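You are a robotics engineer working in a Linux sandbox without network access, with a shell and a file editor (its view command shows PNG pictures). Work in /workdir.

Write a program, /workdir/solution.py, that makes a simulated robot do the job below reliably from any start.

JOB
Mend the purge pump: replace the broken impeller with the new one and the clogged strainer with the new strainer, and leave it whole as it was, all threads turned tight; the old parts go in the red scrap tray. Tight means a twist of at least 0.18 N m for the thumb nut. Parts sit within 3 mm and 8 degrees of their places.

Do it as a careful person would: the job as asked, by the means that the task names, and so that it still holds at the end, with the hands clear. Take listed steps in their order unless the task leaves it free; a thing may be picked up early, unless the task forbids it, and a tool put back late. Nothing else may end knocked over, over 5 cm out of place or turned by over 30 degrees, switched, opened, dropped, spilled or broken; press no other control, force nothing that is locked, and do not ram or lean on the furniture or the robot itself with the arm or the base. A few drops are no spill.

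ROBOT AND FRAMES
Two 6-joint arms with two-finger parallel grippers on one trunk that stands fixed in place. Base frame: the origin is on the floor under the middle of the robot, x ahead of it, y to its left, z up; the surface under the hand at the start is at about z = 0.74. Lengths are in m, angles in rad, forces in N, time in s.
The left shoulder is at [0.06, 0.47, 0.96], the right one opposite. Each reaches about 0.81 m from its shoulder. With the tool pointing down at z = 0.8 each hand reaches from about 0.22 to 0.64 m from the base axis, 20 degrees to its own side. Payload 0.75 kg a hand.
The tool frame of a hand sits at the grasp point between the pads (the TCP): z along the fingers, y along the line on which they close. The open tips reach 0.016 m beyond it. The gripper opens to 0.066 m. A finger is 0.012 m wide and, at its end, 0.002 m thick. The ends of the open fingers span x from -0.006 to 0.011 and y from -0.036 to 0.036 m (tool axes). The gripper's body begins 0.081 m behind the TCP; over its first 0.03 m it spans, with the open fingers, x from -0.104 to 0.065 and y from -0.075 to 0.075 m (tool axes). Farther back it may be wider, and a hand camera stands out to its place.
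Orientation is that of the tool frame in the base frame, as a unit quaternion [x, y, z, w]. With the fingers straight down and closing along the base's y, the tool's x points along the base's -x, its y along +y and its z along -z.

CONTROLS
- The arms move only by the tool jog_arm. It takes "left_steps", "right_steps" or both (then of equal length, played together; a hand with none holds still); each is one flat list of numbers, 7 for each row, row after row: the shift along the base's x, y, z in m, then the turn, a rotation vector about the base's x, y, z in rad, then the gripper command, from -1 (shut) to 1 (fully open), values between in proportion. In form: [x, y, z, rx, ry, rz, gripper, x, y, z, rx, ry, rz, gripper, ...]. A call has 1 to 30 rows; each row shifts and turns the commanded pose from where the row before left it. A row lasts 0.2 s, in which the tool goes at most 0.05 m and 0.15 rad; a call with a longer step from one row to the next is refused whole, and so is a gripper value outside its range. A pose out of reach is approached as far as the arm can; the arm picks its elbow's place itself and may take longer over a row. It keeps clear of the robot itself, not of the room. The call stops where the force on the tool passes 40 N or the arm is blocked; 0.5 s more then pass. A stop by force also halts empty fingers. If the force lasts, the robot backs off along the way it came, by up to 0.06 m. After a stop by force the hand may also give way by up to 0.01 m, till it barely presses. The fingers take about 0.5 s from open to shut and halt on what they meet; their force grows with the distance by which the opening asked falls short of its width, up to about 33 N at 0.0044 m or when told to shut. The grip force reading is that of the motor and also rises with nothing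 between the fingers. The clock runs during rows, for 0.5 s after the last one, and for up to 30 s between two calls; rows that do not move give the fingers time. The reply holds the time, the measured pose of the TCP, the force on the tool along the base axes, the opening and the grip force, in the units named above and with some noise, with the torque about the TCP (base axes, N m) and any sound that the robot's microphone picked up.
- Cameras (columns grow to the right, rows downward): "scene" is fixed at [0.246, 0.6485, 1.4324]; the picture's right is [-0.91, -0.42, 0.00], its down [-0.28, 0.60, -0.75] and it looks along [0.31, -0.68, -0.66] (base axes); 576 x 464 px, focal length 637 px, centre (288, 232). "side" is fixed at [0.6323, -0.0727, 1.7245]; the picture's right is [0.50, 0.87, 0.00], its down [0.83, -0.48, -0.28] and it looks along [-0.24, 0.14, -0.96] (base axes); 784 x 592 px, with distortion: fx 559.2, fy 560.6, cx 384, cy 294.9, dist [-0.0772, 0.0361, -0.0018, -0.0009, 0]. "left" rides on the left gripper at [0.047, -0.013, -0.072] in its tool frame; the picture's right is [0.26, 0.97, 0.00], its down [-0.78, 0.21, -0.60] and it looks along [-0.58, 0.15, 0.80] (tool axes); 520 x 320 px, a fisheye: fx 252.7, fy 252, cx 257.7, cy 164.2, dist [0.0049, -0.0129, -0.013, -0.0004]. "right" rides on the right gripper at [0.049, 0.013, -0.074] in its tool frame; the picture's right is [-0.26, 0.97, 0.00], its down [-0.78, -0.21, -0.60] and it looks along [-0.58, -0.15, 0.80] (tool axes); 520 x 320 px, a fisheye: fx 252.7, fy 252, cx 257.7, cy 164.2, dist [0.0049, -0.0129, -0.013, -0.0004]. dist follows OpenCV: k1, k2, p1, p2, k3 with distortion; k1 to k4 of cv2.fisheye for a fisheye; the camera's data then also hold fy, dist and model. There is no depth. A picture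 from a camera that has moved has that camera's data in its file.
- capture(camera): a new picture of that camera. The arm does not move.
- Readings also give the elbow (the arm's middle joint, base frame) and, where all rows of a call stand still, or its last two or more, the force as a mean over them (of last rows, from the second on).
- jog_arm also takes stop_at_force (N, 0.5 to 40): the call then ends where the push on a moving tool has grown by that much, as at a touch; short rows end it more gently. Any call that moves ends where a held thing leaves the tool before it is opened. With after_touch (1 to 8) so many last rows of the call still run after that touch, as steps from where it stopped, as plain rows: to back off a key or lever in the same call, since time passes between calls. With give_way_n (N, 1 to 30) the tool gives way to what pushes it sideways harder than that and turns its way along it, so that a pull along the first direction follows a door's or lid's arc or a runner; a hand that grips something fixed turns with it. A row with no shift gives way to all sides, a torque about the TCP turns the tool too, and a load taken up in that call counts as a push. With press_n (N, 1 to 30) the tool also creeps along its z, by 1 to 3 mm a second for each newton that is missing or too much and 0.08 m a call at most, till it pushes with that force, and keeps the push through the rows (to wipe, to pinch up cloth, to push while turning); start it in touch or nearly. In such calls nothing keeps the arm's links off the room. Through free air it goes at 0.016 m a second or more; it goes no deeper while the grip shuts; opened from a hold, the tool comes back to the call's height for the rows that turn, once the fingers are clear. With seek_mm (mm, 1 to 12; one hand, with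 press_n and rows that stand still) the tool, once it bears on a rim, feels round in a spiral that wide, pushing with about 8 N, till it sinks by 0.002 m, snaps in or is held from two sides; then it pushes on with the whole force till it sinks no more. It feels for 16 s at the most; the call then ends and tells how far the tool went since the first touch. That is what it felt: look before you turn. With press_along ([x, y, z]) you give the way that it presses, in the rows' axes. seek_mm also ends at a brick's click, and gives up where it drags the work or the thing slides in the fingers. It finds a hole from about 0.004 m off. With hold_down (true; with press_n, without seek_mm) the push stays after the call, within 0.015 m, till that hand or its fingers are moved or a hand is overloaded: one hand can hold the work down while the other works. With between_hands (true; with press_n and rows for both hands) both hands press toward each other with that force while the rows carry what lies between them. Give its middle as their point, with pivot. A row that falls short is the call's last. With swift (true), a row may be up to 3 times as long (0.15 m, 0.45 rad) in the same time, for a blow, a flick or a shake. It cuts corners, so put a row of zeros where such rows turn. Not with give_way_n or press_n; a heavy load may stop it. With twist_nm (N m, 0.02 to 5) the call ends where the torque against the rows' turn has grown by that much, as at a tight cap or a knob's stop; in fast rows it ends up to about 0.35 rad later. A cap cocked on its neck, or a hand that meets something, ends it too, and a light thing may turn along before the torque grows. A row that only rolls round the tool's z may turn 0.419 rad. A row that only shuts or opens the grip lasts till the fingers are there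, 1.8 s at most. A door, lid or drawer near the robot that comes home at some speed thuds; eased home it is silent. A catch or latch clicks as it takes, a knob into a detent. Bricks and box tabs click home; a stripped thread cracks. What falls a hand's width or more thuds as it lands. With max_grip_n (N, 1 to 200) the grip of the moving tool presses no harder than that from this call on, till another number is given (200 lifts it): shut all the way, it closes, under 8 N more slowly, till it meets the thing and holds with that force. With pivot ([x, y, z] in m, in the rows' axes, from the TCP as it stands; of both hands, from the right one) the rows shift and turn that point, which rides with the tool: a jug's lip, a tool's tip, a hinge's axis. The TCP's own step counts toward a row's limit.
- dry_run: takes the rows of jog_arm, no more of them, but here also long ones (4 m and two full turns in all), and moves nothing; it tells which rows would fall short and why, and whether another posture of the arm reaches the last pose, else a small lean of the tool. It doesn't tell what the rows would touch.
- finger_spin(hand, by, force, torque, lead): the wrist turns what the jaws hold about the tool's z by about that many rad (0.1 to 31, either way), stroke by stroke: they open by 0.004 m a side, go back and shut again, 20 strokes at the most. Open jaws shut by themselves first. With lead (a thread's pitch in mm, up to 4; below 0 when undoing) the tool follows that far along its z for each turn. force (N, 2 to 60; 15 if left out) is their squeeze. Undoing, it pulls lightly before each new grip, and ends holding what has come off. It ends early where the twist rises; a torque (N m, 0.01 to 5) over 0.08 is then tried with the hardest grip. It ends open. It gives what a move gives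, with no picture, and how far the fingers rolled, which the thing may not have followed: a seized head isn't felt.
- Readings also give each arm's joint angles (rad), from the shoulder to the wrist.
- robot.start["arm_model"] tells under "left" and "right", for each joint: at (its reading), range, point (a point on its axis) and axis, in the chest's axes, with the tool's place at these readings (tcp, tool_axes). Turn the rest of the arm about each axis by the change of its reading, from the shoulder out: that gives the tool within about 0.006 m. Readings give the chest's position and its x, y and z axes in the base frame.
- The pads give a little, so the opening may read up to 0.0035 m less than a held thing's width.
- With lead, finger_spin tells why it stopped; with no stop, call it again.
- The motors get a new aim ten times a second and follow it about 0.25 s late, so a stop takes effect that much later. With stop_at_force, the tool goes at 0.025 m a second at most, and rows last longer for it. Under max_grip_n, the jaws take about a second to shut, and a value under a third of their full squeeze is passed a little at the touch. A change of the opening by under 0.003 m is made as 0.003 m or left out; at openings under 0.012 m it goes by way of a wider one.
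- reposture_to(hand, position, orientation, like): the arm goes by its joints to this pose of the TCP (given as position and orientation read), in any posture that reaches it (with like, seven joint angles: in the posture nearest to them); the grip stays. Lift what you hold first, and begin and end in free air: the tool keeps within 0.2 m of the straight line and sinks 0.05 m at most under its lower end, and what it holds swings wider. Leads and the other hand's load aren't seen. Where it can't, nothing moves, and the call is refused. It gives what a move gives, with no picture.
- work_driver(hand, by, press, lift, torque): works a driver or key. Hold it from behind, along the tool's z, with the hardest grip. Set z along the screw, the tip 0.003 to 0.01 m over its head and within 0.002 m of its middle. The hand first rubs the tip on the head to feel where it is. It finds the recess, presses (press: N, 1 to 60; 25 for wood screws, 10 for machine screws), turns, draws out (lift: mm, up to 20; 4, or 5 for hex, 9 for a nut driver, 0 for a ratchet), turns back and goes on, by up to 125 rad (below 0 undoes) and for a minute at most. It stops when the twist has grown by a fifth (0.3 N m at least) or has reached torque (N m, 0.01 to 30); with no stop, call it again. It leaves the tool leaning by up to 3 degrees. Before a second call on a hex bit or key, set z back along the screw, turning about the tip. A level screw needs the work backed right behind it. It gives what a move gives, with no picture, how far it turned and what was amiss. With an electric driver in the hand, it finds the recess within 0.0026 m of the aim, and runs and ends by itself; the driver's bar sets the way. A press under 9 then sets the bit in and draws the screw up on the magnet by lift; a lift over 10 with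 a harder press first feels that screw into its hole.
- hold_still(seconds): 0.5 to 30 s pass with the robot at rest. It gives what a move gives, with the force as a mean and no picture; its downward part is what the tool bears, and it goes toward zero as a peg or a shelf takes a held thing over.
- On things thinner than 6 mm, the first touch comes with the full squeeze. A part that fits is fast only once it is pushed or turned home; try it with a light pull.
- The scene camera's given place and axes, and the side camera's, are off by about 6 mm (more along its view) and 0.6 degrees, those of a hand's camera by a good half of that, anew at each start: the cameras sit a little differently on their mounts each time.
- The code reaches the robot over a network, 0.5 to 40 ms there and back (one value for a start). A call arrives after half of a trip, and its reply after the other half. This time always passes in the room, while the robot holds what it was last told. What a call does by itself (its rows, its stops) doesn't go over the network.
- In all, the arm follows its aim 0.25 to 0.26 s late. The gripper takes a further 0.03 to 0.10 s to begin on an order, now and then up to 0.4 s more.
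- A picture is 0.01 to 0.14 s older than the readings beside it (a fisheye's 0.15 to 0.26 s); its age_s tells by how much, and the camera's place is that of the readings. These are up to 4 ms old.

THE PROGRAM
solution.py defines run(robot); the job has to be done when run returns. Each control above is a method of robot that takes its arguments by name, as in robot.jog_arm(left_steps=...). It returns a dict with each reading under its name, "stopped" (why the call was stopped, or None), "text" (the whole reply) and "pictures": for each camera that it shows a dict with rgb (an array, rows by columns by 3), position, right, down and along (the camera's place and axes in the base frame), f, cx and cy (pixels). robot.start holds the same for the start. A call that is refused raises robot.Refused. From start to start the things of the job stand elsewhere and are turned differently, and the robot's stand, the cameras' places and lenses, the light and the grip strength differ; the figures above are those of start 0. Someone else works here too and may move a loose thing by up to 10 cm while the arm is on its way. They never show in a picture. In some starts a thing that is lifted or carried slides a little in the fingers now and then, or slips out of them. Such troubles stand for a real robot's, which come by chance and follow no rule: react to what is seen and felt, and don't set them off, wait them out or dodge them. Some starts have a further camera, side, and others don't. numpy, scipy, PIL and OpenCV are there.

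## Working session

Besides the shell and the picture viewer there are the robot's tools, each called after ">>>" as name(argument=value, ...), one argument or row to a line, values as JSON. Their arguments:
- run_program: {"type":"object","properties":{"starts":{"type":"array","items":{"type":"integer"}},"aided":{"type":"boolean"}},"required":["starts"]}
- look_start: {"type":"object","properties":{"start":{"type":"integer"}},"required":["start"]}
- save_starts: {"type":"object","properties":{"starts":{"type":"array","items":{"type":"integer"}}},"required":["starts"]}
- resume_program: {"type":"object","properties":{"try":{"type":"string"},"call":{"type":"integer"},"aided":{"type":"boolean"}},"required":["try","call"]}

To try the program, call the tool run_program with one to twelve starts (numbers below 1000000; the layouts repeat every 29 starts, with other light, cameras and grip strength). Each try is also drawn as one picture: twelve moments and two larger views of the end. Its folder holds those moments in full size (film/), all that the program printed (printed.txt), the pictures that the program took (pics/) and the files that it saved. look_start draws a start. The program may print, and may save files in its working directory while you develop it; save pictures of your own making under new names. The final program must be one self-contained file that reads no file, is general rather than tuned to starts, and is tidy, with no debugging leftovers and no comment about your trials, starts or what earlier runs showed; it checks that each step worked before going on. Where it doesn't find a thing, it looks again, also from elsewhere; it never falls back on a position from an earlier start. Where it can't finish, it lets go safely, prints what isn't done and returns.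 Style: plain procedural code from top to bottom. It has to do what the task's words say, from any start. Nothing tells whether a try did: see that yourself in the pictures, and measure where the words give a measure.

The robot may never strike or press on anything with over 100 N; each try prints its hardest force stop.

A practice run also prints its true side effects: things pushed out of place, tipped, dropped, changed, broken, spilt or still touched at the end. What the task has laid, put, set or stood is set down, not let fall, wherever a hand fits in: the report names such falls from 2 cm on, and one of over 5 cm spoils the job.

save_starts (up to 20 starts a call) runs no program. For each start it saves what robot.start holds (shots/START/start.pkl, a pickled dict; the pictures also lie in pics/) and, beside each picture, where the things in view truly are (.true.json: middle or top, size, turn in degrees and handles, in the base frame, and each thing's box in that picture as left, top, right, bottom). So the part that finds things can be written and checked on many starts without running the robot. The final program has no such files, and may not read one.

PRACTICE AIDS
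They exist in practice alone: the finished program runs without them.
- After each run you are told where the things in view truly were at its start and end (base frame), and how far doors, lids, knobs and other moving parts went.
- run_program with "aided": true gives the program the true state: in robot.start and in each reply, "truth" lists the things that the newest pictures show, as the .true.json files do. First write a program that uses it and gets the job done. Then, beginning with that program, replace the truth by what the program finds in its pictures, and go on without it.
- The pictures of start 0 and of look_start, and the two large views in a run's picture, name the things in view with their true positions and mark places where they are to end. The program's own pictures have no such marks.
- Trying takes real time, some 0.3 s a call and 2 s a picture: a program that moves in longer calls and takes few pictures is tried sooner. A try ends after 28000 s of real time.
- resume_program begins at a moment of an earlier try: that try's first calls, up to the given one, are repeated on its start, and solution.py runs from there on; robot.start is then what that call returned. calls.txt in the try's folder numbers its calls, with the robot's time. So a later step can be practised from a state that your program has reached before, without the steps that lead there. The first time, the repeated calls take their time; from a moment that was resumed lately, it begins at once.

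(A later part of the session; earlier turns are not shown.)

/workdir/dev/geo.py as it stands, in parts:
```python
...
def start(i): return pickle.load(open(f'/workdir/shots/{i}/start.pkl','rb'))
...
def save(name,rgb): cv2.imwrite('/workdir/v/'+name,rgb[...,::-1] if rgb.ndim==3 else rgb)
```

View /workdir/v/a.png

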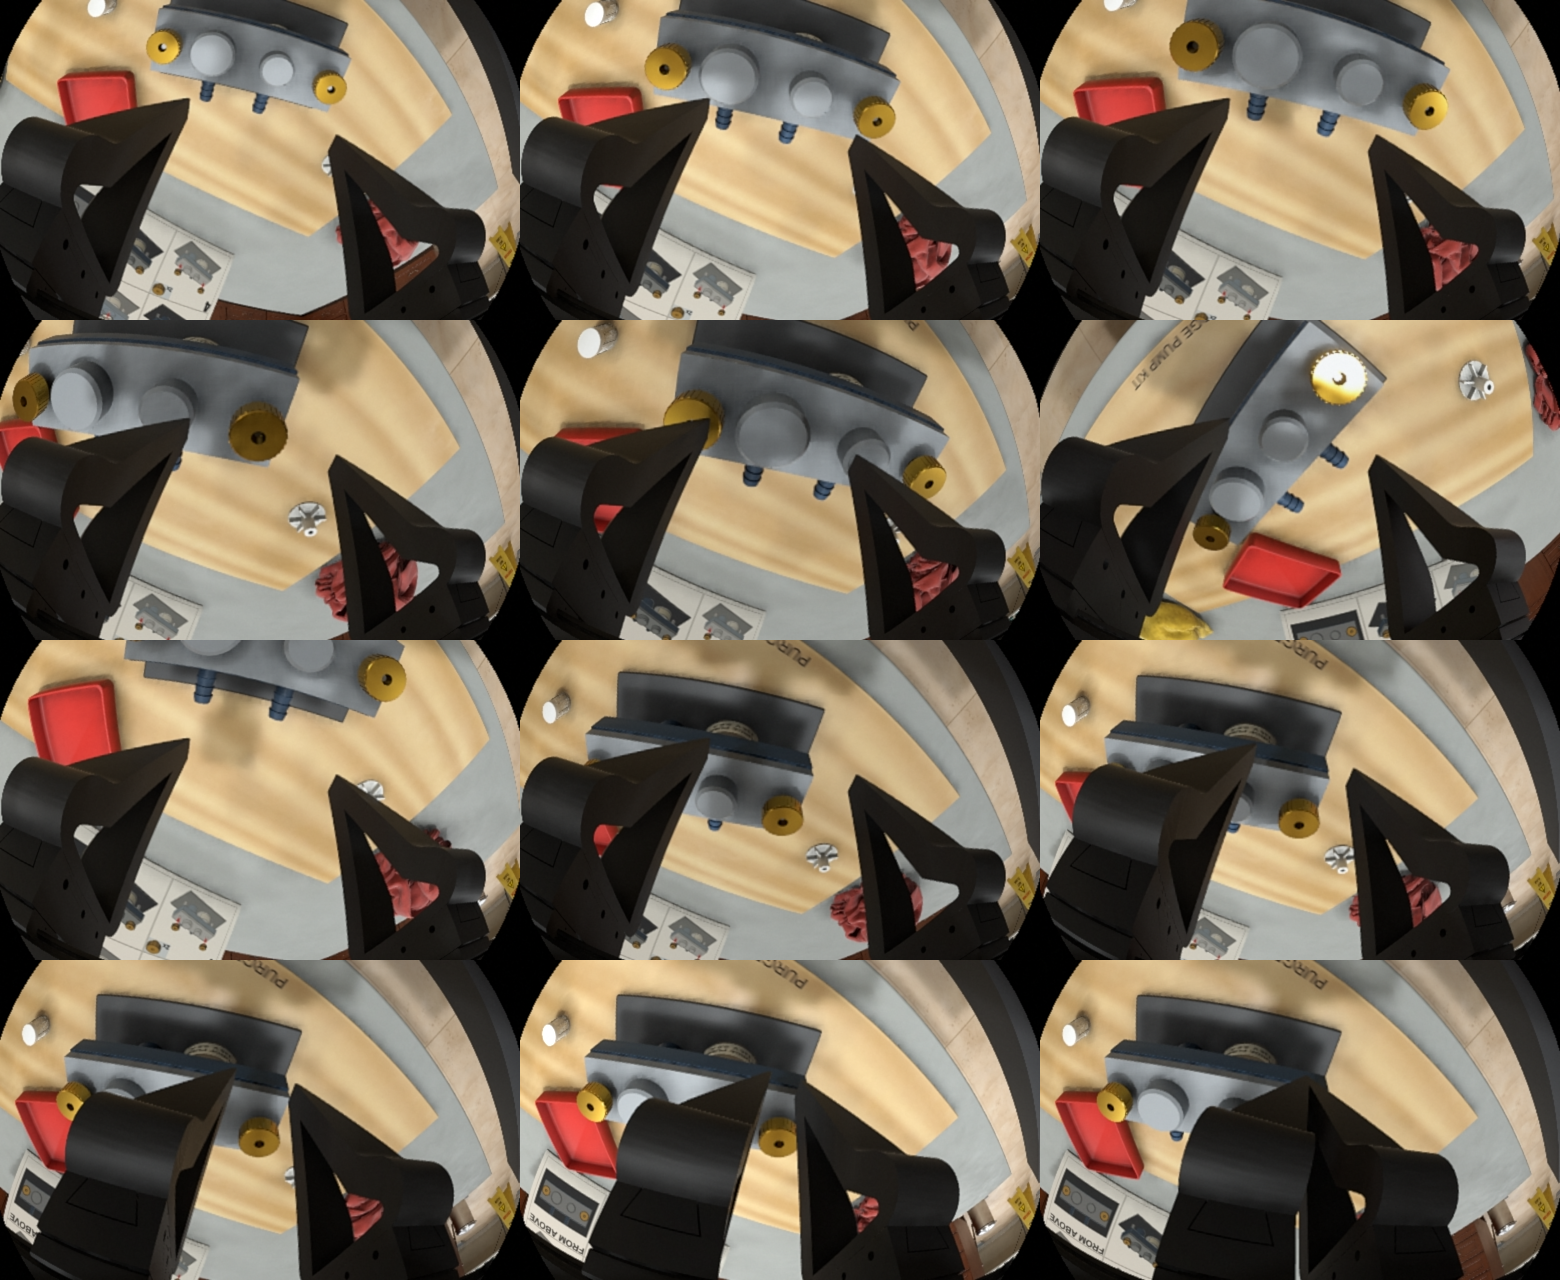

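View /workdir/v/b.png

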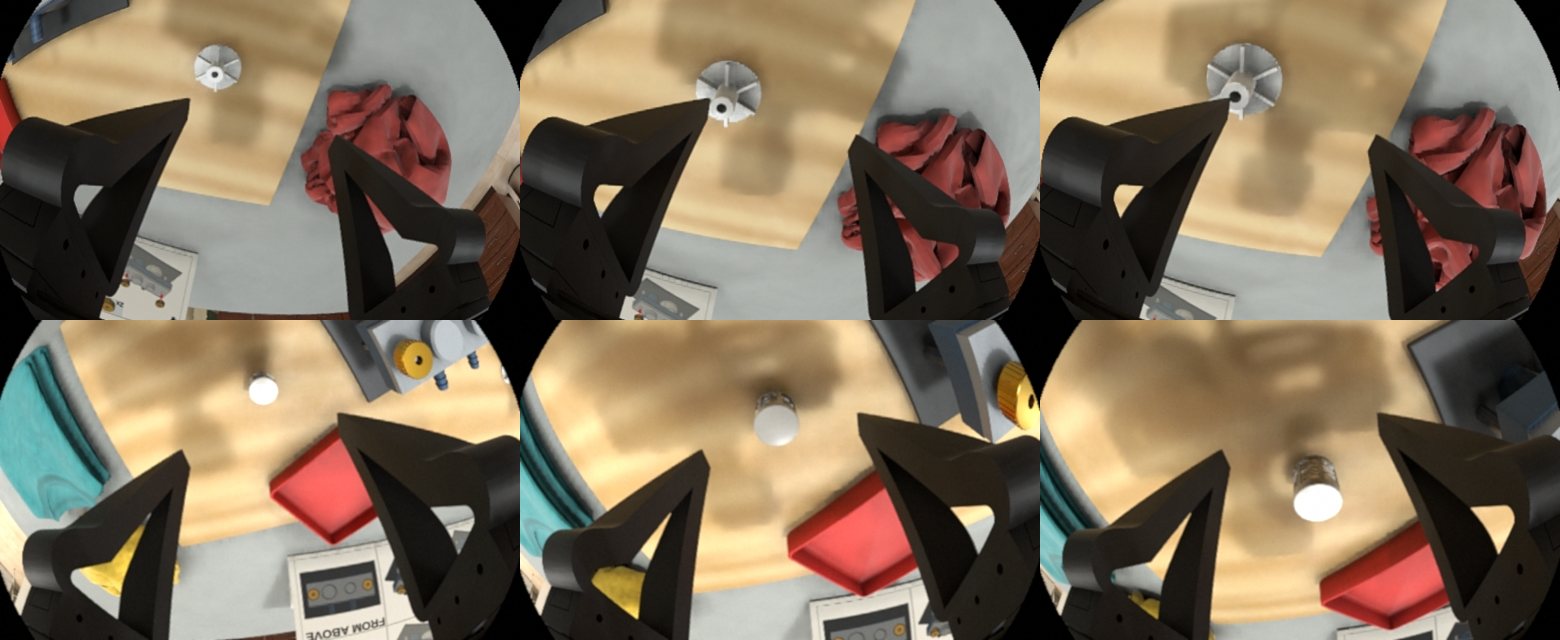

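```bash
cd /workdir/dev; python3 -c "
from geo import *
L=pickle.load(open('../runs/003_start0/log.pkl','rb'))
ims=[q['pictures'][c]['rgb'] for c,q in L if c in('left','right')]
z=lambda im,x,y,w,h,f: cv2.resize(im[y:y+h,x:x+w],None,fx=f,fy=f,interpolation=cv2.INTER_CUBIC)
a=z(ims[7],40,10,320,200,3); b=z(ims[3],0,0,320,200,3)
c=z(ims[14],150,30,120,100,6)[:,:640]; d=z(ims[17],225,110,120,100,6)[:,:640]
e=z(start(1)['pictures']['scene']['rgb'],200,208,120,100,6)[:,:640]
save('a.png',cv2.resize(np.vstack([np.hstack([a,b]),np.hstack([c,d,e])]),None,fx=0.8,fy=0.8,interpolation=cv2.INTER_AREA))
for c,q in L[:9]:
  if c=='left': print([(t['name'],t.get('box')) for t in q['truth']][:6])
"
```

```text
[('purge pump body', None), ('new impeller', None), ('new strainer', None), ('pump cover', None), ('thumb nut', None), ('thumb nut', None)]
[('purge pump body', None), ('new impeller', None), ('new strainer', None), ('pump cover', None), ('thumb nut', None), ('thumb nut', None)]
[('purge pump body', None), ('new impeller', None), ('new strainer', None), ('pump cover', None), ('thumb nut', None), ('thumb nut', None)]
[('purge pump body', None), ('new impeller', None), ('new strainer', None), ('pump cover', None), ('thumb nut', None), ('thumb nut', None)]
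```

View /workdir/v/a.png

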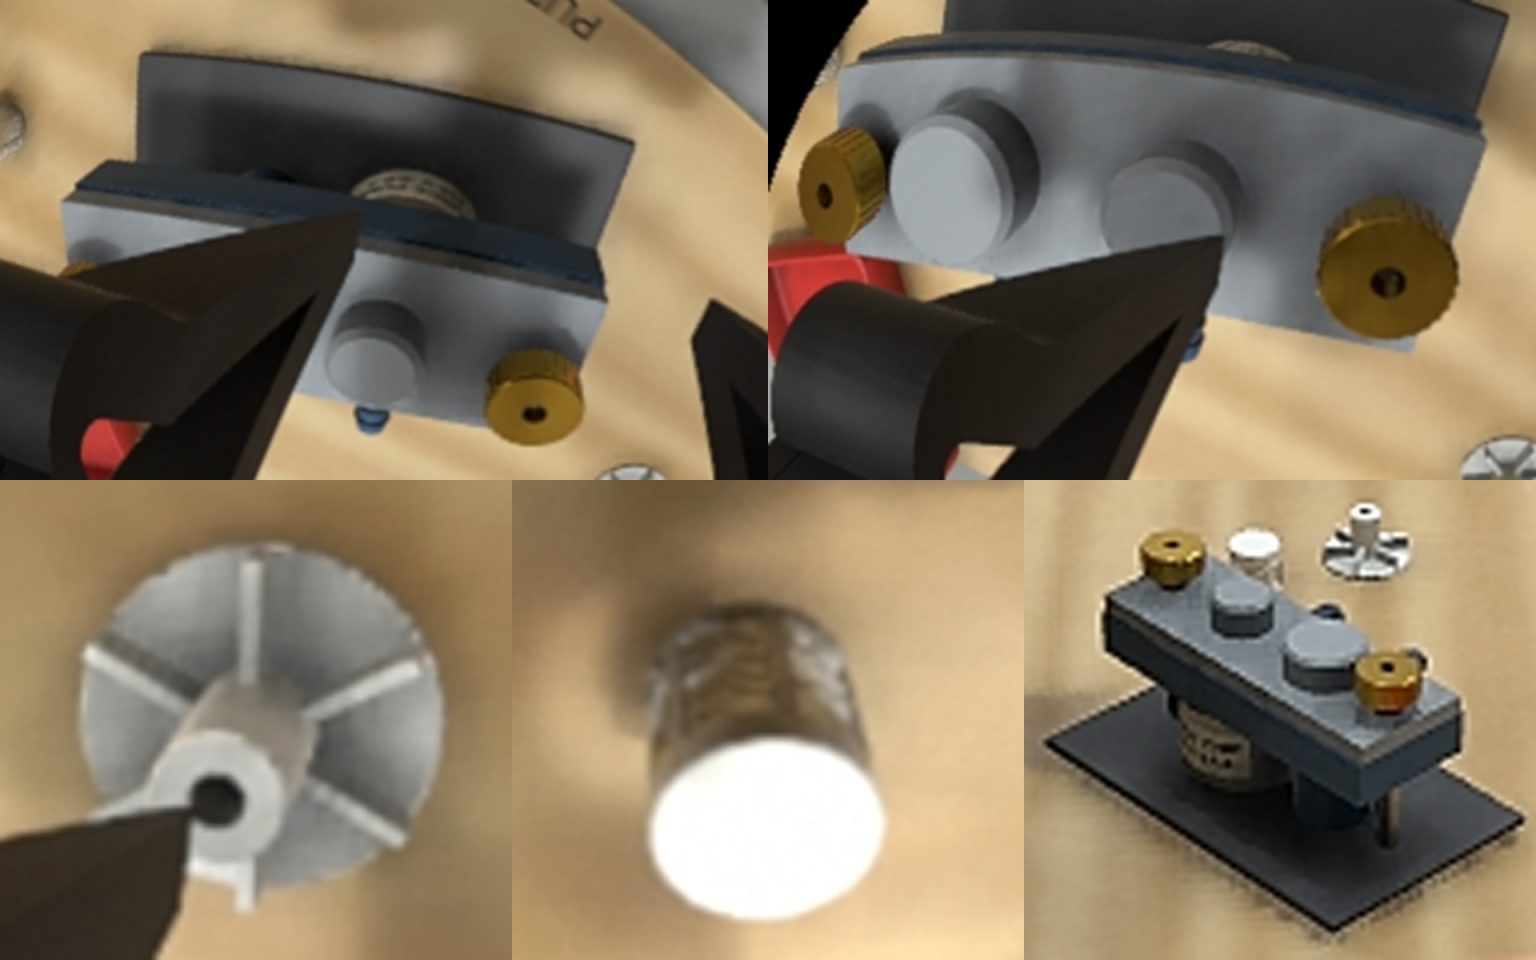

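```bash
cd /workdir/dev; cat > kin.py <<'E'
import numpy as np
from scipy.spatial.transform import Rotation as Rot
J6=[0,1,3,4,5,6]
def rot(v):
    a=np.linalg.norm(v)
    if a<1e-12: return np.eye(3)
    x,y,z=np.asarray(v)/a; K=np.array([[0,-z,y],[z,0,-x],[-y,x,0]])
    return np.eye(3)+np.sin(a)*K+(1-np.cos(a))*K@K
def pose(R,p):
    T=np.eye(4); T[:3,:3]=R; T[:3,3]=p; return T
def rotvec(R): return Rot.from_matrix(R).as_rotvec()
def gap(A,B): return np.r_[A[:3,3]-B[:3,3],rotvec(A[:3,:3]@B[:3,:3].T)]
def arm(s,h):
    m=s['arm_model'][h]; c=np.array(s['chest position'])
    ax=np.array(m['axis'])[J6]; ax/=np.linalg.norm(ax,axis=1)[:,None]
    return dict(at=np.array(m['at'])[J6],point=np.array(m['point'])[J6]+c,axis=ax,tool=pose(Rot.from_matrix(np.array(m['tool_axes']).T).as_matrix(),np.array(m['tcp'])+c),range=np.array(m['range'])[J6])
def fk(a,q):
    T=np.eye(4); P=[];A=[]
    for p,ax,d in zip(a['point'],a['axis'],q-a['at']):
        P.append(T[:3,:3]@p+T[:3,3]); A.append(T[:3,:3]@ax)
        R=rot(ax*d); T=T@pose(R,p-R@p)
    T=T@a['tool']; A=np.array(A)
    return T,np.vstack([np.cross(A,T[:3,3]-np.array(P)).T,A.T])
def ik(a,T,q):
    q=np.array(q,float)
    for _ in range(40):
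        F,J=fk(a,q); e=gap(T,F)
        if np.abs(e).max()<1e-7: break
        d=np.linalg.solve(J.T@J+1e-7*np.eye(6),J.T@e); q+=d*min(1,0.3/np.abs(d).max())
    return q
def read(r,h): return pose(Rot.from_quat(r[h+'_orientation']).as_matrix(),r[h+'_position']),np.array(r[h+'_joint angles'])[J6]
E
python3 -c "
from geo import *
from kin import *
np.set_printoptions(precision=2,suppress=True,linewidth=200)
L=pickle.load(open('../runs/003_start0/log.pkl','rb'))
s=start(0); a=arm(s,'left')
c=np.array([.377,.006,.793]); D=lambda y:(Rot.from_euler('z',y)*Rot.from_quat([0,1,0,0])).as_matrix()
G=[r for k,r in L if k=='go']
for r,d in zip(G[1:5],[[0,0,.15],[0,0,.1],[.03,0,.09],[-.022,.062,.08]]):
    T,q=read(r,'left'); F,J=fk(a,q); qc=ik(a,pose(D(np.radians(20)),c+d),q)
    print(gap(T,F)*1000,'dq',(qc-q)*1000,'tau',J.T@np.r_[r['left_wrist_force'],r['left_ft_torque']])
for r in G[5:]:
    T,q=read(r,'left'); F,J=fk(a,q);print(gap(T,F)*1000,'tau',J.T@np.r_[r['left_wrist_force'],r['left_ft_torque']])
for h in ('left','right'):
    a=arm(s,h); F,J=fk(a,np.zeros(6)); np.set_printoptions(precision=4);print(F,J)
"
```

```text
[ 0.12 -0.29  0.58  1.18  0.26  1.73] dq [ -2.78  16.91 -35.68   3.68  10.78   0.58] tau [-0.27  1.44  3.   -0.03  2.57  0.02]
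[ 0.87  0.19 -0.14  0.06 -0.7   2.12] dq [-4.78  4.92 -2.11  3.68 -7.81 -3.55] tau [-0.04 -1.18 -1.21  0.07 -0.53  0.02]
[ 0.35  0.14 -0.01  2.41 -1.39 -0.74] dq [ -5.53  24.75 -46.31   3.67  14.61 -11.25] tau [-0.68  2.39  3.66 -0.1   2.79  0.03]
[ 0.15  0.32  0.17  1.98  0.5  -1.07] dq [ -1.52 -16.5   -4.98   3.72  -3.48  -4.51] tau [-0.1  -0.14 -2.71  0.04 -1.98  0.01]
[-0.54 -0.42  0.58 -1.25 -1.08  1.17] tau [-0.41 -0.23  0.41 -0.08  0.93 -0.03]
[ 0.54  0.47  0.11  0.21 -0.24  2.35] tau [ 0.12 -0.43 -3.28 -0.02 -2.64  0.01]
[ 0.17  0.1   0.5   2.19 -0.18 -0.79] tau [0.3  1.77 3.32 0.19 2.59 0.  ]
[ 0.15  0.18 -0.28  2.17 -0.15 -0.42] tau [-0.13 -0.62 -3.33  0.   -2.28  0.03]
[-0.   -0.15  0.32  1.07 -0.02  0.58] tau [-0.12  0.14 -3.03 -0.1  -2.39 -0.02]
[ 0.63  0.06  0.72  0.95 -1.16  0.87] tau [ 0.21  0.62 -0.54  0.18 -0.84  0.03]
[ 0.53 -0.39  0.91 -1.14 -0.19  1.87] tau [-0.63  0.7  -0.64 -0.34 -0.98 -0.01]
[ 0.42 -0.26  0.11  1.07 -0.03  1.57] tau [-0.13  0.46 -0.95 -0.11 -1.03 -0.02]
[-0.11 -0.07 -0.16 -0.97  2.82  0.01] tau [ 0.1  -0.01 -2.57  0.02 -1.7   0.  ]
[-0.37 -0.18  0.16  1.27 -0.32 -0.81] tau [ 0.58 -1.32 -1.01  0.24 -0.07  0.02]
[-0.09 -0.08  0.18 -0.54 -0.08 -0.81] tau [-0.15  0.67  2.64  0.01  1.42  0.05]
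[ 0.22 -0.55  1.   -3.   -2.07  0.51] tau [-0.14  1.7   0.91 -0.11 -0.27  0.  ]
[-0.34 -0.33  0.16 -1.4   0.47  0.52] tau [ 0.07  1.78  0.71  0.01 -0.53 -0.03]
[-0.36 -0.35 -0.02 -1.4   0.47  0.52] tau [ 0.06  1.54  0.54  0.01 -0.49 -0.01]
[-0.47 -0.34 -0.21 -0.33  2.15  0.52] tau [ 0.12  1.29  0.34  0.08 -0.54 -0.  ]
[-0.37 -0.44  0.29 -0.33  0.16  0.51] tau [-0.21  0.94 -0.03 -0.11 -0.63 -0.03]
[[ 1.      0.0009 -0.001   0.1193]
 [-0.0009  1.      0.      0.47  ]
 [ 0.001  -0.      1.      1.7597]
 [ 0.      0.      0.      1.    ]] [[-0.      0.7998  0.4998 -0.      0.1997  0.    ]
 [-0.0594  0.      0.      0.0001 -0.      0.0001]
 [-0.     -0.0594  0.0001  0.      0.0001  0.    ]
 [ 0.     -0.     -0.      0.0001  0.0001  0.0002]
 [ 0.      1.      1.      0.0001  1.     -0.    ]
 [-1.      0.      0.     -1.      0.     -1.    ]]
[[ 1.     -0.0008 -0.0008  0.1194]
 [ 0.0008  1.     -0.     -0.47  ]
 [ 0.0008  0.      1.      1.7596]
 [ 0.      0.      0.      1.    ]] [[ 0.      0.7997  0.4997  0.0001  0.1997  0.0001]
 [ 0.0595  0.      0.     -0.0001  0.     -0.0001]
 [-0.     -0.0595  0.0001  0.      0.0001  0.    ]
 [ 0.     -0.     -0.     -0.     -0.      0.    ]
 [ 0.      1.      1.     -0.      1.      0.    ]
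 [ 1.      0.      0.      1.      0.      1.    ]]
```

```bash
cd /workdir; cat > solution.py <<'E'
import numpy as np, pickle, os, time, sys
sys.path.insert(0,'/workdir/dev')
from kin import *
LOG=[]
DOWN=np.diag([-1.,1,-1])
def run(robot):
    t0=time.time()
    r=s=robot.start
    rng=np.random.default_rng(int(abs(s['left_position'][0])*1e4))
    body=[t for t in r['truth'] if t['name']=='purge pump body'][0]
    c=np.array(body['centre']); yaw=np.radians(body['yaw']); P=pose(rot([0,0,yaw]),[c[0],c[1],0.749])
    A={h:arm(s,h) for h in('left','right')}
    cmd={h:read(r,h)[0] for h in A}
    def go(h,T,g=1,tag='go'):
        nonlocal r
        e=gap(T,cmd[h])
        n=int(max(1,np.ceil(np.linalg.norm(e[:3])/0.04),np.ceil(np.linalg.norm(e[3:])/0.145)))
        r=robot.jog_arm(**{h+'_steps':[float(x) for x in list(e/n)+[g]]*n+([0.]*6+[g] if tag=='go' else [])})
        cmd[h]=T
        if 'reach' in r['text'] or r['stopped']: print('!!',r['stopped'],[l for l in r['text'].split('\n') if 'reach' in l])
        LOG.append((tag,h,T,r))
    def cap(cam,tag='cap'):
        q=robot.capture(camera=cam); LOG.append((tag,cam,q['pictures'][cam],r))
    park={'left':pose(DOWN,[0.28,0.42,1.0]),'right':pose(DOWN,[0.28,-0.42,1.0])}
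    for h in A: go(h,park[h])
    cap('scene'); cap('left','park'); cap('right','park')
    for h,sg in(('left',1),('right',-1)):
        for g in (1,0,-0.65):
            go(h,pose(DOWN,[0.40,c[1]+sg*0.19,0.90]),g); cap(h,'fing')
        n=0
        while n<12:
            p=(P@[rng.uniform(-.07,.07),rng.uniform(-0.05,0.0),rng.uniform(0.145,0.19),1])[:3]
            R=rot([0,0,yaw+np.pi/2-sg*rng.uniform(-.5,1.1)])@rot([0,-rng.uniform(-.15,.4),0])@DOWN
            w=p-0.2*R[:,2]-A[h]['point'][1]
            if np.linalg.norm(w)>0.585: continue
            go(h,pose(R,p)); cap(h); n+=1
        if sg==1 or True:
            go(h,pose(rot([0,0,-sg*rng.uniform(0,.6)])@DOWN,[0.40,sg*rng.uniform(0.0,0.1),0.93]))
            for k in range(40):
                d=np.r_[rng.normal(size=3)*[.002,.002,.004],rng.normal(size=3)*0.01]*rng.choice([0.4,1,1.5])
                if k%2: d=last*rng.uniform(0,1)
                last=d
                T=pose(rot(d[3:])@cmd[h][:3,:3],cmd[h][:3,3]+d[:3])
                if np.linalg.norm(T[:3,3]-0.2*T[:3,2]-A[h]['point'][1])>0.595 or T[2,3]<0.9: continue
                go(h,T,tag='step')
                if k%10==0:
                    r=robot.hold_still(seconds=1.0); LOG.append(('hold',h,T,r))
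        go(h,park[h])
    pickle.dump((s,LOG),open('log.pkl','wb'))
    print('real',time.time()-t0,time.ctime(t0))
E
```

```text
(no output)
```

>>> run_program(
  starts=[0,4,10,22],
  aided=true,
)

```text
start 0: the program ran to its end; ended at 138 s after 155 calls; force stops 0; side effects: none; picture: runs/004_start0/film.png
truly, at the start (base frame, m): purge pump body middle [0.377, 0.006, 0.793], turned -70.0 degrees; new impeller middle [0.442, 0.201, 0.762], turned -112.0 degrees; new strainer middle [0.416, -0.16, 0.763], turned -87.0 degrees; pump cover middle [0.377, 0.006, 0.826], turned -70.0 degrees; thumb nut middle [0.355, 0.068, 0.832], turned -70.0 degrees; thumb nut middle [0.399, -0.056, 0.832], turned -70.0 degrees; red scrap tray top [0.557, -0.109, 0.753], turned 28.0 degrees; purge pump parts board middle [0.43, -0.02, 0.744], turned -90.0 degrees; red scrap tray middle [0.557, -0.109, 0.761], turned 28.0 degrees; folded teal t-shirt middle [0.373, -0.458, 0.771], turned -89.0 degrees; folded teal t-shirt middle [0.367, -0.452, 0.75], turned -91.0 degrees; red long-sleeved top middle [0.5, 0.398, 0.768], its own corners (two of the hem, then the upper outer ends) [[0.513, 0.314, 0.744], [0.469, 0.323, 0.741], [0.427, 0.402, 0.755], [0.498, 0.458, 0.755]], the middle of its top edge [0.419, 0.419, 0.753], 15% lying open
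truly, at the end (base frame, m): purge pump body middle [0.377, 0.006, 0.793], turned -70.0 degrees; new impeller middle [0.442, 0.201, 0.762], turned -112.0 degrees; new strainer middle [0.416, -0.16, 0.763], turned -87.0 degrees; pump cover middle [0.377, 0.006, 0.826], turned -70.0 degrees; thumb nut middle [0.355, 0.068, 0.832], turned -70.0 degrees; thumb nut middle [0.399, -0.056, 0.832], turned -70.0 degrees; red scrap tray top [0.557, -0.109, 0.753], turned 28.0 degrees; folded teal t-shirt middle [0.373, -0.458, 0.771], turned -89.0 degrees; folded teal t-shirt middle [0.367, -0.452, 0.75], turned -91.0 degrees; red long-sleeved top middle [0.5, 0.398, 0.768], its own corners (two of the hem, then the upper outer ends) [[0.513, 0.314, 0.744], [0.469, 0.323, 0.741], [0.427, 0.402, 0.755], [0.498, 0.458, 0.755]], the middle of its top edge [0.419, 0.419, 0.753], 15% lying open; yellow t-shirt middle [0.594, -0.445, 0.769], its own corners (two of the hem, then the upper outer ends) [[0.642, -0.465, 0.742], [0.576, -0.459, 0.741], [0.508, -0.465, 0.741], [0.659, -0.407, 0.741]], the middle of its top edge [0.539, -0.43, 0.762], 20% lying open
real 230.21238732337952 Thu Dec 24 09:48:16 2026

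start 4: the program ran to its end; ended at 94 s after 108 calls; force stops 0; side effects: none; picture: runs/004_start4/film.png
truly, at the start (base frame, m): purge pump body middle [0.397, -0.006, 0.793], turned -97.0 degrees; new impeller middle [0.547, 0.239, 0.762], turned -50.0 degrees; new strainer middle [0.339, 0.178, 0.763], turned -176.0 degrees; pump cover middle [0.397, -0.006, 0.826], turned -97.0 degrees; thumb nut middle [0.405, 0.06, 0.832], turned -97.0 degrees; thumb nut middle [0.389, -0.071, 0.832], turned -97.0 degrees; red scrap tray top [0.5, -0.205, 0.753], turned -90.0 degrees; purge pump parts board middle [0.43, 0.03, 0.744], turned -90.0 degrees; red scrap tray middle [0.5, -0.205, 0.761], turned -90.0 degrees; folded teal t-shirt middle [0.373, -0.408, 0.771], turned -89.0 degrees; folded teal t-shirt middle [0.367, -0.403, 0.75], turned -91.0 degrees
truly, at the end (base frame, m): purge pump body middle [0.397, -0.006, 0.793], turned -97.0 degrees; new impeller middle [0.547, 0.239, 0.762], turned -50.0 degrees; new strainer middle [0.339, 0.178, 0.763], turned -176.0 degrees; pump cover middle [0.397, -0.006, 0.826], turned -97.0 degrees; thumb nut middle [0.405, 0.06, 0.832], turned -97.0 degrees; thumb nut middle [0.389, -0.071, 0.832], turned -97.0 degrees; red scrap tray top [0.5, -0.205, 0.753], turned -90.0 degrees; folded teal t-shirt middle [0.373, -0.408, 0.771], turned -89.0 degrees; folded teal t-shirt middle [0.367, -0.403, 0.75], turned -91.0 degrees; red long-sleeved top middle [0.5, 0.448, 0.768], its own corners (two of the hem, then the upper outer ends) [[0.513, 0.364, 0.744], [0.469, 0.373, 0.741], [0.427, 0.452, 0.755], [0.498, 0.508, 0.755]], the middle of its top edge [0.419, 0.469, 0.753], 15% lying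 open; yellow t-shirt middle [0.593, -0.395, 0.769], its own corners (two of the hem, then the upper outer ends) [[0.642, -0.415, 0.742], [0.576, -0.41, 0.741], [0.508, -0.415, 0.741], [0.659, -0.357, 0.741]], the middle of its top edge [0.539, -0.38, 0.762], 20% lying open; red scrap tray middle [0.5, -0.205, 0.761], turned -90.0 degrees
real 176.24544525146484 Thu Dec 24 09:48:23 2026

start 10: the program ran to its end; ended at 124 s after 154 calls; force stops 0; side effects: none; picture: runs/004_start10/film.png
truly, at the start (base frame, m): purge pump body middle [0.42, 0.0, 0.793], turned -83.0 degrees; new impeller middle [0.512, 0.153, 0.762], turned -34.0 degrees; new strainer middle [0.369, 0.147, 0.763], turned 112.0 degrees; pump cover middle [0.42, 0.0, 0.826], turned -83.0 degrees; thumb nut middle [0.412, 0.066, 0.832], turned -83.0 degrees; thumb nut middle [0.428, -0.065, 0.832], turned -83.0 degrees; red scrap tray top [0.5, -0.205, 0.753], turned -90.0 degrees; red scrap tray middle [0.5, -0.205, 0.761], turned -90.0 degrees; purge pump parts board middle [0.43, 0.03, 0.744], turned -90.0 degrees; folded teal t-shirt middle [0.373, -0.408, 0.771], turned -89.0 degrees; folded teal t-shirt middle [0.367, -0.403, 0.75], turned -91.0 degrees; yellow t-shirt middle [0.593, -0.395, 0.769], its own corners (two of the hem, then the upper outer ends) [[0.642, -0.415, 0.742], [0.576, -0.41, 0.741], [0.508, -0.415, 0.741], [0.659, -0.357, 0.741]], the middle of its top edge [0.539, -0.38, 0.762], 20% lying open; red long-sleeved top middle [0.5, 0.448, 0.768], its own corners (two of the hem, then the upper outer ends) [[0.513, 0.364, 0.744], [0.469, 0.373, 0.741], [0.427, 0.452, 0.755], [0.498, 0.508, 0.755]], the middle of its top edge [0.419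, 0.469, 0.753], 15% lying open
truly, at the end (base frame, m): purge pump body middle [0.42, 0.0, 0.793], turned -83.0 degrees; new impeller middle [0.512, 0.153, 0.762], turned -34.0 degrees; new strainer middle [0.369, 0.147, 0.763], turned 112.0 degrees; pump cover middle [0.42, 0.0, 0.826], turned -83.0 degrees; thumb nut middle [0.412, 0.066, 0.832], turned -83.0 degrees; thumb nut middle [0.428, -0.065, 0.832], turned -83.0 degrees; red scrap tray top [0.5, -0.205, 0.753], turned -90.0 degrees; folded teal t-shirt middle [0.373, -0.408, 0.771], turned -89.0 degrees; folded teal t-shirt middle [0.367, -0.403, 0.75], turned -91.0 degrees; red long-sleeved top middle [0.5, 0.448, 0.768], its own corners (two of the hem, then the upper outer ends) [[0.513, 0.364, 0.744], [0.469, 0.373, 0.741], [0.427, 0.452, 0.755], [0.498, 0.508, 0.755]], the middle of its top edge [0.419, 0.469, 0.753], 15% lying open; yellow t-shirt middle [0.593, -0.395, 0.769], its own corners (two of the hem, then the upper outer ends) [[0.642, -0.415, 0.742], [0.576, -0.41, 0.741], [0.508, -0.415, 0.741], [0.659, -0.357, 0.741]], the middle of its top edge [0.539, -0.38, 0.762], 20% lying open; red scrap tray middle [0.5, -0.205, 0.761], turned -90.0 degrees
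real 210.26027154922485 Thu Dec 24 09:48:22 2026

start 22: the program ran to its end; ended at 109 s after 121 calls; force stops 0; side effects: none; picture: runs/004_start22/film.png
truly, at the start (base frame, m): purge pump body middle [0.438, 0.02, 0.793], turned -92.0 degrees; new impeller middle [0.583, 0.165, 0.762], turned 89.0 degrees; new strainer middle [0.386, 0.242, 0.763], turned -159.0 degrees; pump cover middle [0.438, 0.02, 0.826], turned -92.0 degrees; thumb nut middle [0.441, 0.086, 0.832], turned -92.0 degrees; thumb nut middle [0.436, -0.046, 0.832], turned -92.0 degrees; red scrap tray top [0.5, -0.205, 0.753], turned -90.0 degrees; purge pump parts board middle [0.43, 0.03, 0.744], turned -90.0 degrees; red scrap tray middle [0.5, -0.205, 0.761], turned -90.0 degrees; red long-sleeved top middle [0.5, 0.448, 0.768], its own corners (two of the hem, then the upper outer ends) [[0.513, 0.364, 0.744], [0.469, 0.373, 0.741], [0.427, 0.452, 0.755], [0.498, 0.508, 0.755]], the middle of its top edge [0.419, 0.469, 0.753], 15% lying open; folded teal t-shirt middle [0.373, -0.408, 0.771], turned -89.0 degrees; folded teal t-shirt middle [0.367, -0.403, 0.75], turned -91.0 degrees
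truly, at the end (base frame, m): purge pump body middle [0.438, 0.02, 0.793], turned -92.0 degrees; new impeller middle [0.583, 0.165, 0.762], turned 89.0 degrees; new strainer middle [0.386, 0.242, 0.763], turned -159.0 degrees; pump cover middle [0.438, 0.02, 0.826], turned -92.0 degrees; thumb nut middle [0.441, 0.086, 0.832], turned -92.0 degrees; thumb nut middle [0.436, -0.046, 0.832], turned -92.0 degrees; red scrap tray top [0.5, -0.205, 0.753], turned -90.0 degrees; folded teal t-shirt middle [0.373, -0.408, 0.771], turned -89.0 degrees; folded teal t-shirt middle [0.367, -0.403, 0.75], turned -91.0 degrees; red long-sleeved top middle [0.5, 0.448, 0.768], its own corners (two of the hem, then the upper outer ends) [[0.513, 0.364, 0.744], [0.469, 0.373, 0.741], [0.427, 0.452, 0.755], [0.498, 0.508, 0.755]], the middle of its top edge [0.419, 0.469, 0.753], 15% lying open; yellow t-shirt middle [0.593, -0.395, 0.769], its own corners (two of the hem, then the upper outer ends) [[0.642, -0.415, 0.742], [0.576, -0.41, 0.741], [0.508, -0.415, 0.741], [0.659, -0.357, 0.741]], the middle of its top edge [0.539, -0.38, 0.762], 20% lying open; red scrap tray middle [0.5, -0.205, 0.761], turned -90.0 degrees
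real 191.6391077041626 Thu Dec 24 09:48:23 2026
```

```bash
cd /workdir/dev; python3 -c "import matplotlib" ; cat > plot.py <<'E'
import numpy as np, cv2
def plot(series,w=780,h=170,title=''):
    im=np.full((h,w,3),255,np.uint8)
    cols=[(0,0,255),(255,0,0),(0,160,0),(0,0,0),(200,0,200),(0,180,180)]
    S=[(np.arange(len(s)),np.array(s),True) if not isinstance(s,tuple) else (np.array(s[0]),np.array(s[1]),False) for s in series]
    x0=min(s[0].min() for s in S);x1=max(s[0].max() for s in S);y0=min(s[1].min() for s in S);y1=max(s[1].max() for s in S)
    f=lambda x,y:(int(10+(x-x0)/(x1-x0+1e-12)*(w-20)),int(h-8-(y-y0)/(y1-y0+1e-12)*(h-26)))
    if y0<0<y1: cv2.line(im,f(x0,0),f(x1,0),(200,200,200))
    if x0<0<x1: cv2.line(im,f(0,y0),f(0,y1),(200,200,200))
    for (x,y,l),c in zip(S,cols*3):
        P=[f(a,b) for a,b in zip(x,y)]
        for p in P: cv2.circle(im,p,2,c,-1)
        if l: cv2.polylines(im,[np.array(P)],False,c)
    cv2.putText(im,f'{title} x {x0:.3g}..{x1:.3g} y {y0:.4g}..{y1:.4g}',(5,13),0,0.45,(0,0,0)); cv2.rectangle(im,(0,0),(w-1,h-1),(0,0,0))
    return im
E
python3 -c "
from geo import *
from kin import *
from plot import *
np.set_printoptions(precision=2,suppress=True,linewidth=200)
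ims=[]
for st,h in((0,'left'),(10,'right')):
  s,L=pickle.load(open(f'../runs/004_start{st}/log.pkl','rb')); a=arm(s,h)
  QC=[];Q=[];TAU=[]
  for tag,hh,T,r in L:
    if hh==h and tag in('step','hold'):
      M,q=read(r,h); q=ik(a,M,q); QC.append(ik(a,T,q)); Q.append(q); TAU.append(fk(a,q)[1].T@np.r_[r[h+'_wrist_force'],r[h+'_ft_torque']])
  QC,Q,TAU=map(np.array,(QC,Q,TAU)); print(Q[0],TAU.std(0),TAU.mean(0))
  ims.append(np.vstack([plot([(QC[:,j]-Q[0,j])*1000,(Q[:,j]-Q[0,j])*1000,-TAU[:,j]*10],title=f'j{j}') for j in range(6)]))
save('a.png',np.hstack(ims))
"
```

```text
[0.82 0.58 1.19 0.02 1.39 0.49] [0.34 0.72 2.42 0.1  1.63 0.02] [ 0.14  0.14 -0.03  0.02 -0.07  0.  ]
[ 0.93  0.86  0.64 -0.    1.63  0.79] [0.27 1.29 2.68 0.1  2.32 0.03] [-0.06  0.5   0.3  -0.01  0.12 -0.01]Traceback (most recent call last):
  File "<string>", line 1, in <module>
    import matplotlib
ModuleNotFoundError: No module named 'matplotlib'
```

View /workdir/v/a.png

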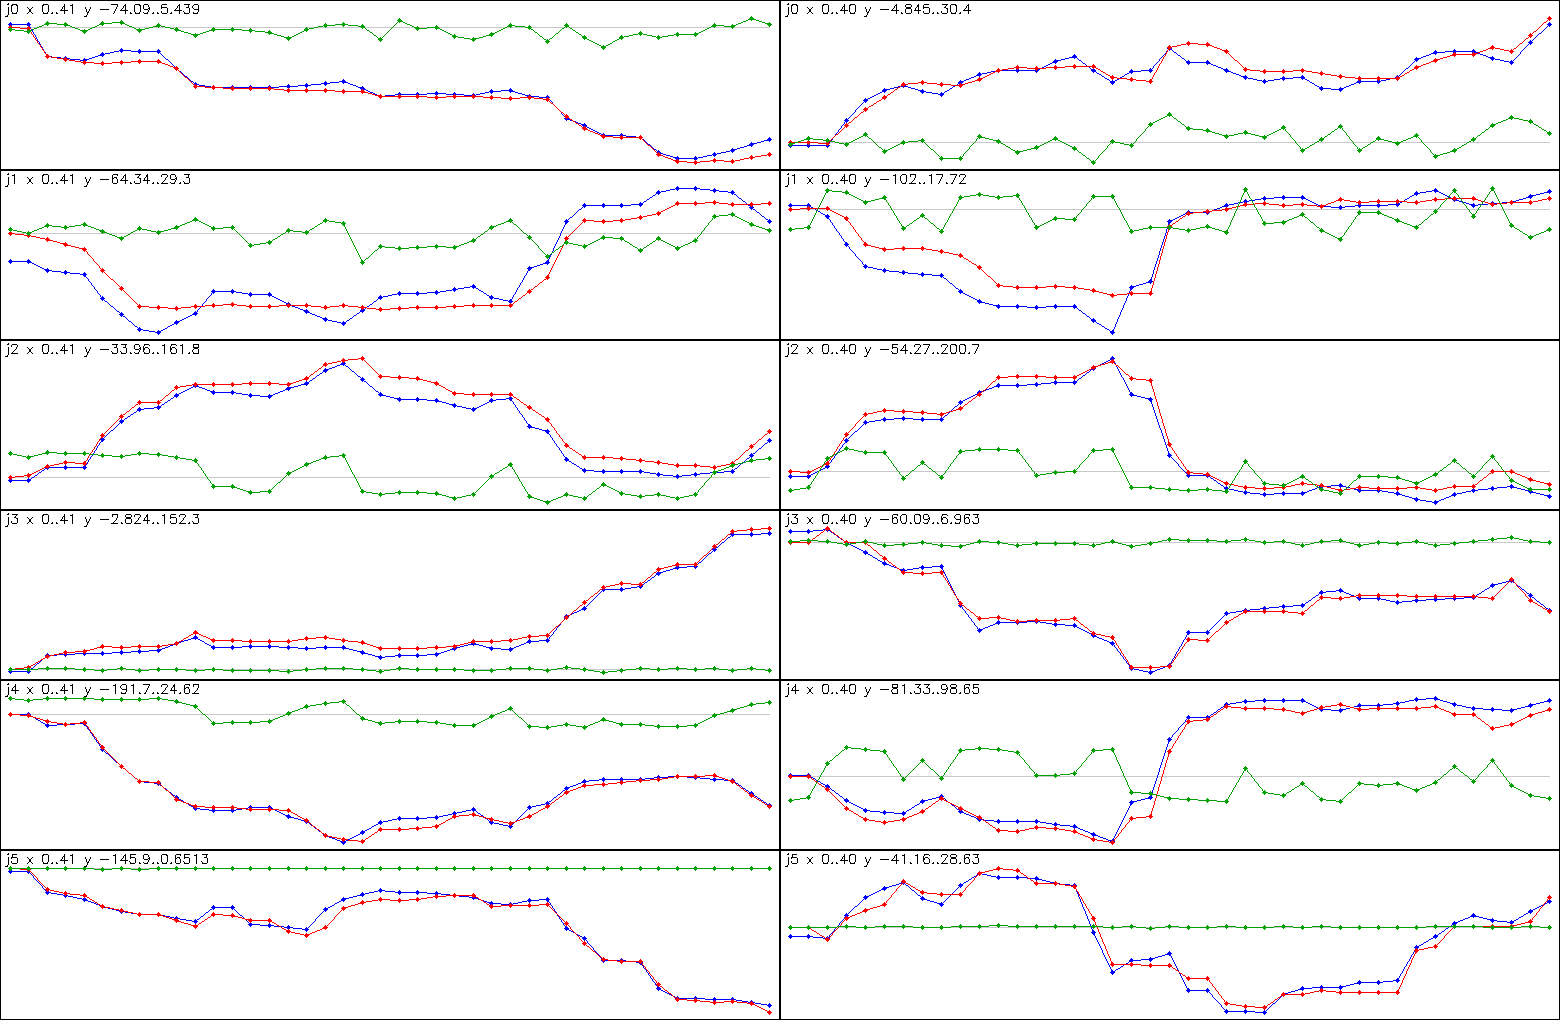

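```bash
cd /workdir/dev; python3 -c "
from geo import *
from kin import *
from plot import *
from scipy.optimize import least_squares
np.set_printoptions(precision=1,suppress=True,linewidth=200)
ims=[]
for st in(0,4,10,22):
 s,L=pickle.load(open(f'../runs/004_start{st}/log.pkl','rb'))
 for h in('left','right'):
  a=arm(s,h)
  QC=[];Q=[];H=[]
  for tag,hh,T,r in L:
    if hh==h and tag in('step','hold'):
      M,q=read(r,h); QC.append(ik(a,T,q)); Q.append(q); H.append(tag=='hold')
  if len(Q)<25: continue
  QC,Q=np.array(QC)*1000,np.array(Q)*1000
  out=[]
  for j in range(6):
    f=lambda p: np.clip(Q[:-1,j],QC[1:,j]-p[0]-p[1],QC[1:,j]-p[0]+p[1])-Q[1:,j]
    r=least_squares(f,[np.mean(QC[:,j]-Q[:,j]),1.]); out.append('%5.1f+-%4.1f(%.1f)'%(*r.x,r.fun.std()))
  print(st,h,len(Q),*out)
  print('   creep',*[(Q[k]-Q[k-1]) for k in range(1,len(Q)) if H[k]])
  ims.append(np.vstack([plot([(np.clip(QC[1:,j]-Q[:-1,j],-50,50),np.clip(Q[1:,j]-Q[:-1,j],-30,30))],w=310,title=f'j{j}') for j in range(6)]))
save('a.png',np.hstack(ims[:5]))
"
```

```text
0 left 42   3.7+- 3.0(0.6)  -2.4+-15.1(1.2) -15.7+- 8.3(3.1)  -6.3+- 3.1(1.6)   4.8+- 6.2(3.0)   4.7+- 5.2(2.8)
   creep [0. 0. 2. 2. 0. 0.] [ 0.  0. -2.  0. -2.  0.] [0. 0. 0. 0. 0. 0.] [0. 1. 0. 2. 2. 0.]
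0 right 44   4.5+- 3.3(1.2)  -1.3+-14.7(1.8) -15.9+-10.6(3.2) -10.4+- 3.4(2.0)   6.0+- 4.4(3.7)   8.0+- 3.9(3.3)
   creep [ 0.  1. -4.  0.  0.  0.] [ 0.  0.  4.  0. -2.  0.] [0. 0. 0. 0. 2. 0.] [ 0. -2.  0.  0.  0.  0.]
4 right 39   2.8+- 2.3(0.7)   1.3+-16.6(2.4) -26.3+- 7.9(4.9)  -8.8+- 2.1(1.9)  10.1+- 5.6(4.1)   2.6+- 3.0(1.7)
   creep [ 0.  0. -2.  0.  0.  0.] [0. 0. 1. 0. 0. 0.] [0. 0. 0. 0. 0. 0.] [ 0.  0. -2.  2.  1.  0.]
10 left 44   0.9+- 3.8(0.9)  -3.0+-17.0(1.2) -10.5+- 8.8(5.0)  -0.6+- 4.2(1.6)   7.4+- 4.7(4.4)  -0.6+- 4.1(2.3)
   creep [0. 0. 0. 0. 0. 0.] [ 0.  0.  0.  0.  0. -2.] [ 0. -2.  0.  0.  0.  0.] [ 0.  0.  2.  0. -2.  0.]
10 right 41  -1.0+- 2.1(1.1)  -9.9+-15.5(3.0)  -9.8+-10.0(7.6)   0.3+- 2.0(1.7)   6.6+- 4.5(6.1)   0.3+- 2.9(2.2)
   creep [1. 0. 0. 0. 0. 0.] [ 0. -2.  0.  0.  0.  0.] [ 0.  4. -6.  0.  3.  0.] [0. 0. 0. 0. 0. 0.]
22 left 44   3.5+- 2.7(0.9)  -4.5+-17.7(1.2) -16.7+- 8.3(3.7)  -6.1+- 2.9(1.7)  10.1+- 5.6(3.2)   2.0+- 4.4(2.3)
   creep [ 0.  0.  0.  0. -2.  0.] [0. 0. 0. 0. 0. 0.] [0. 0. 0. 0. 0. 0.] [ 0.  0.  0. -2.  0.  0.]
```

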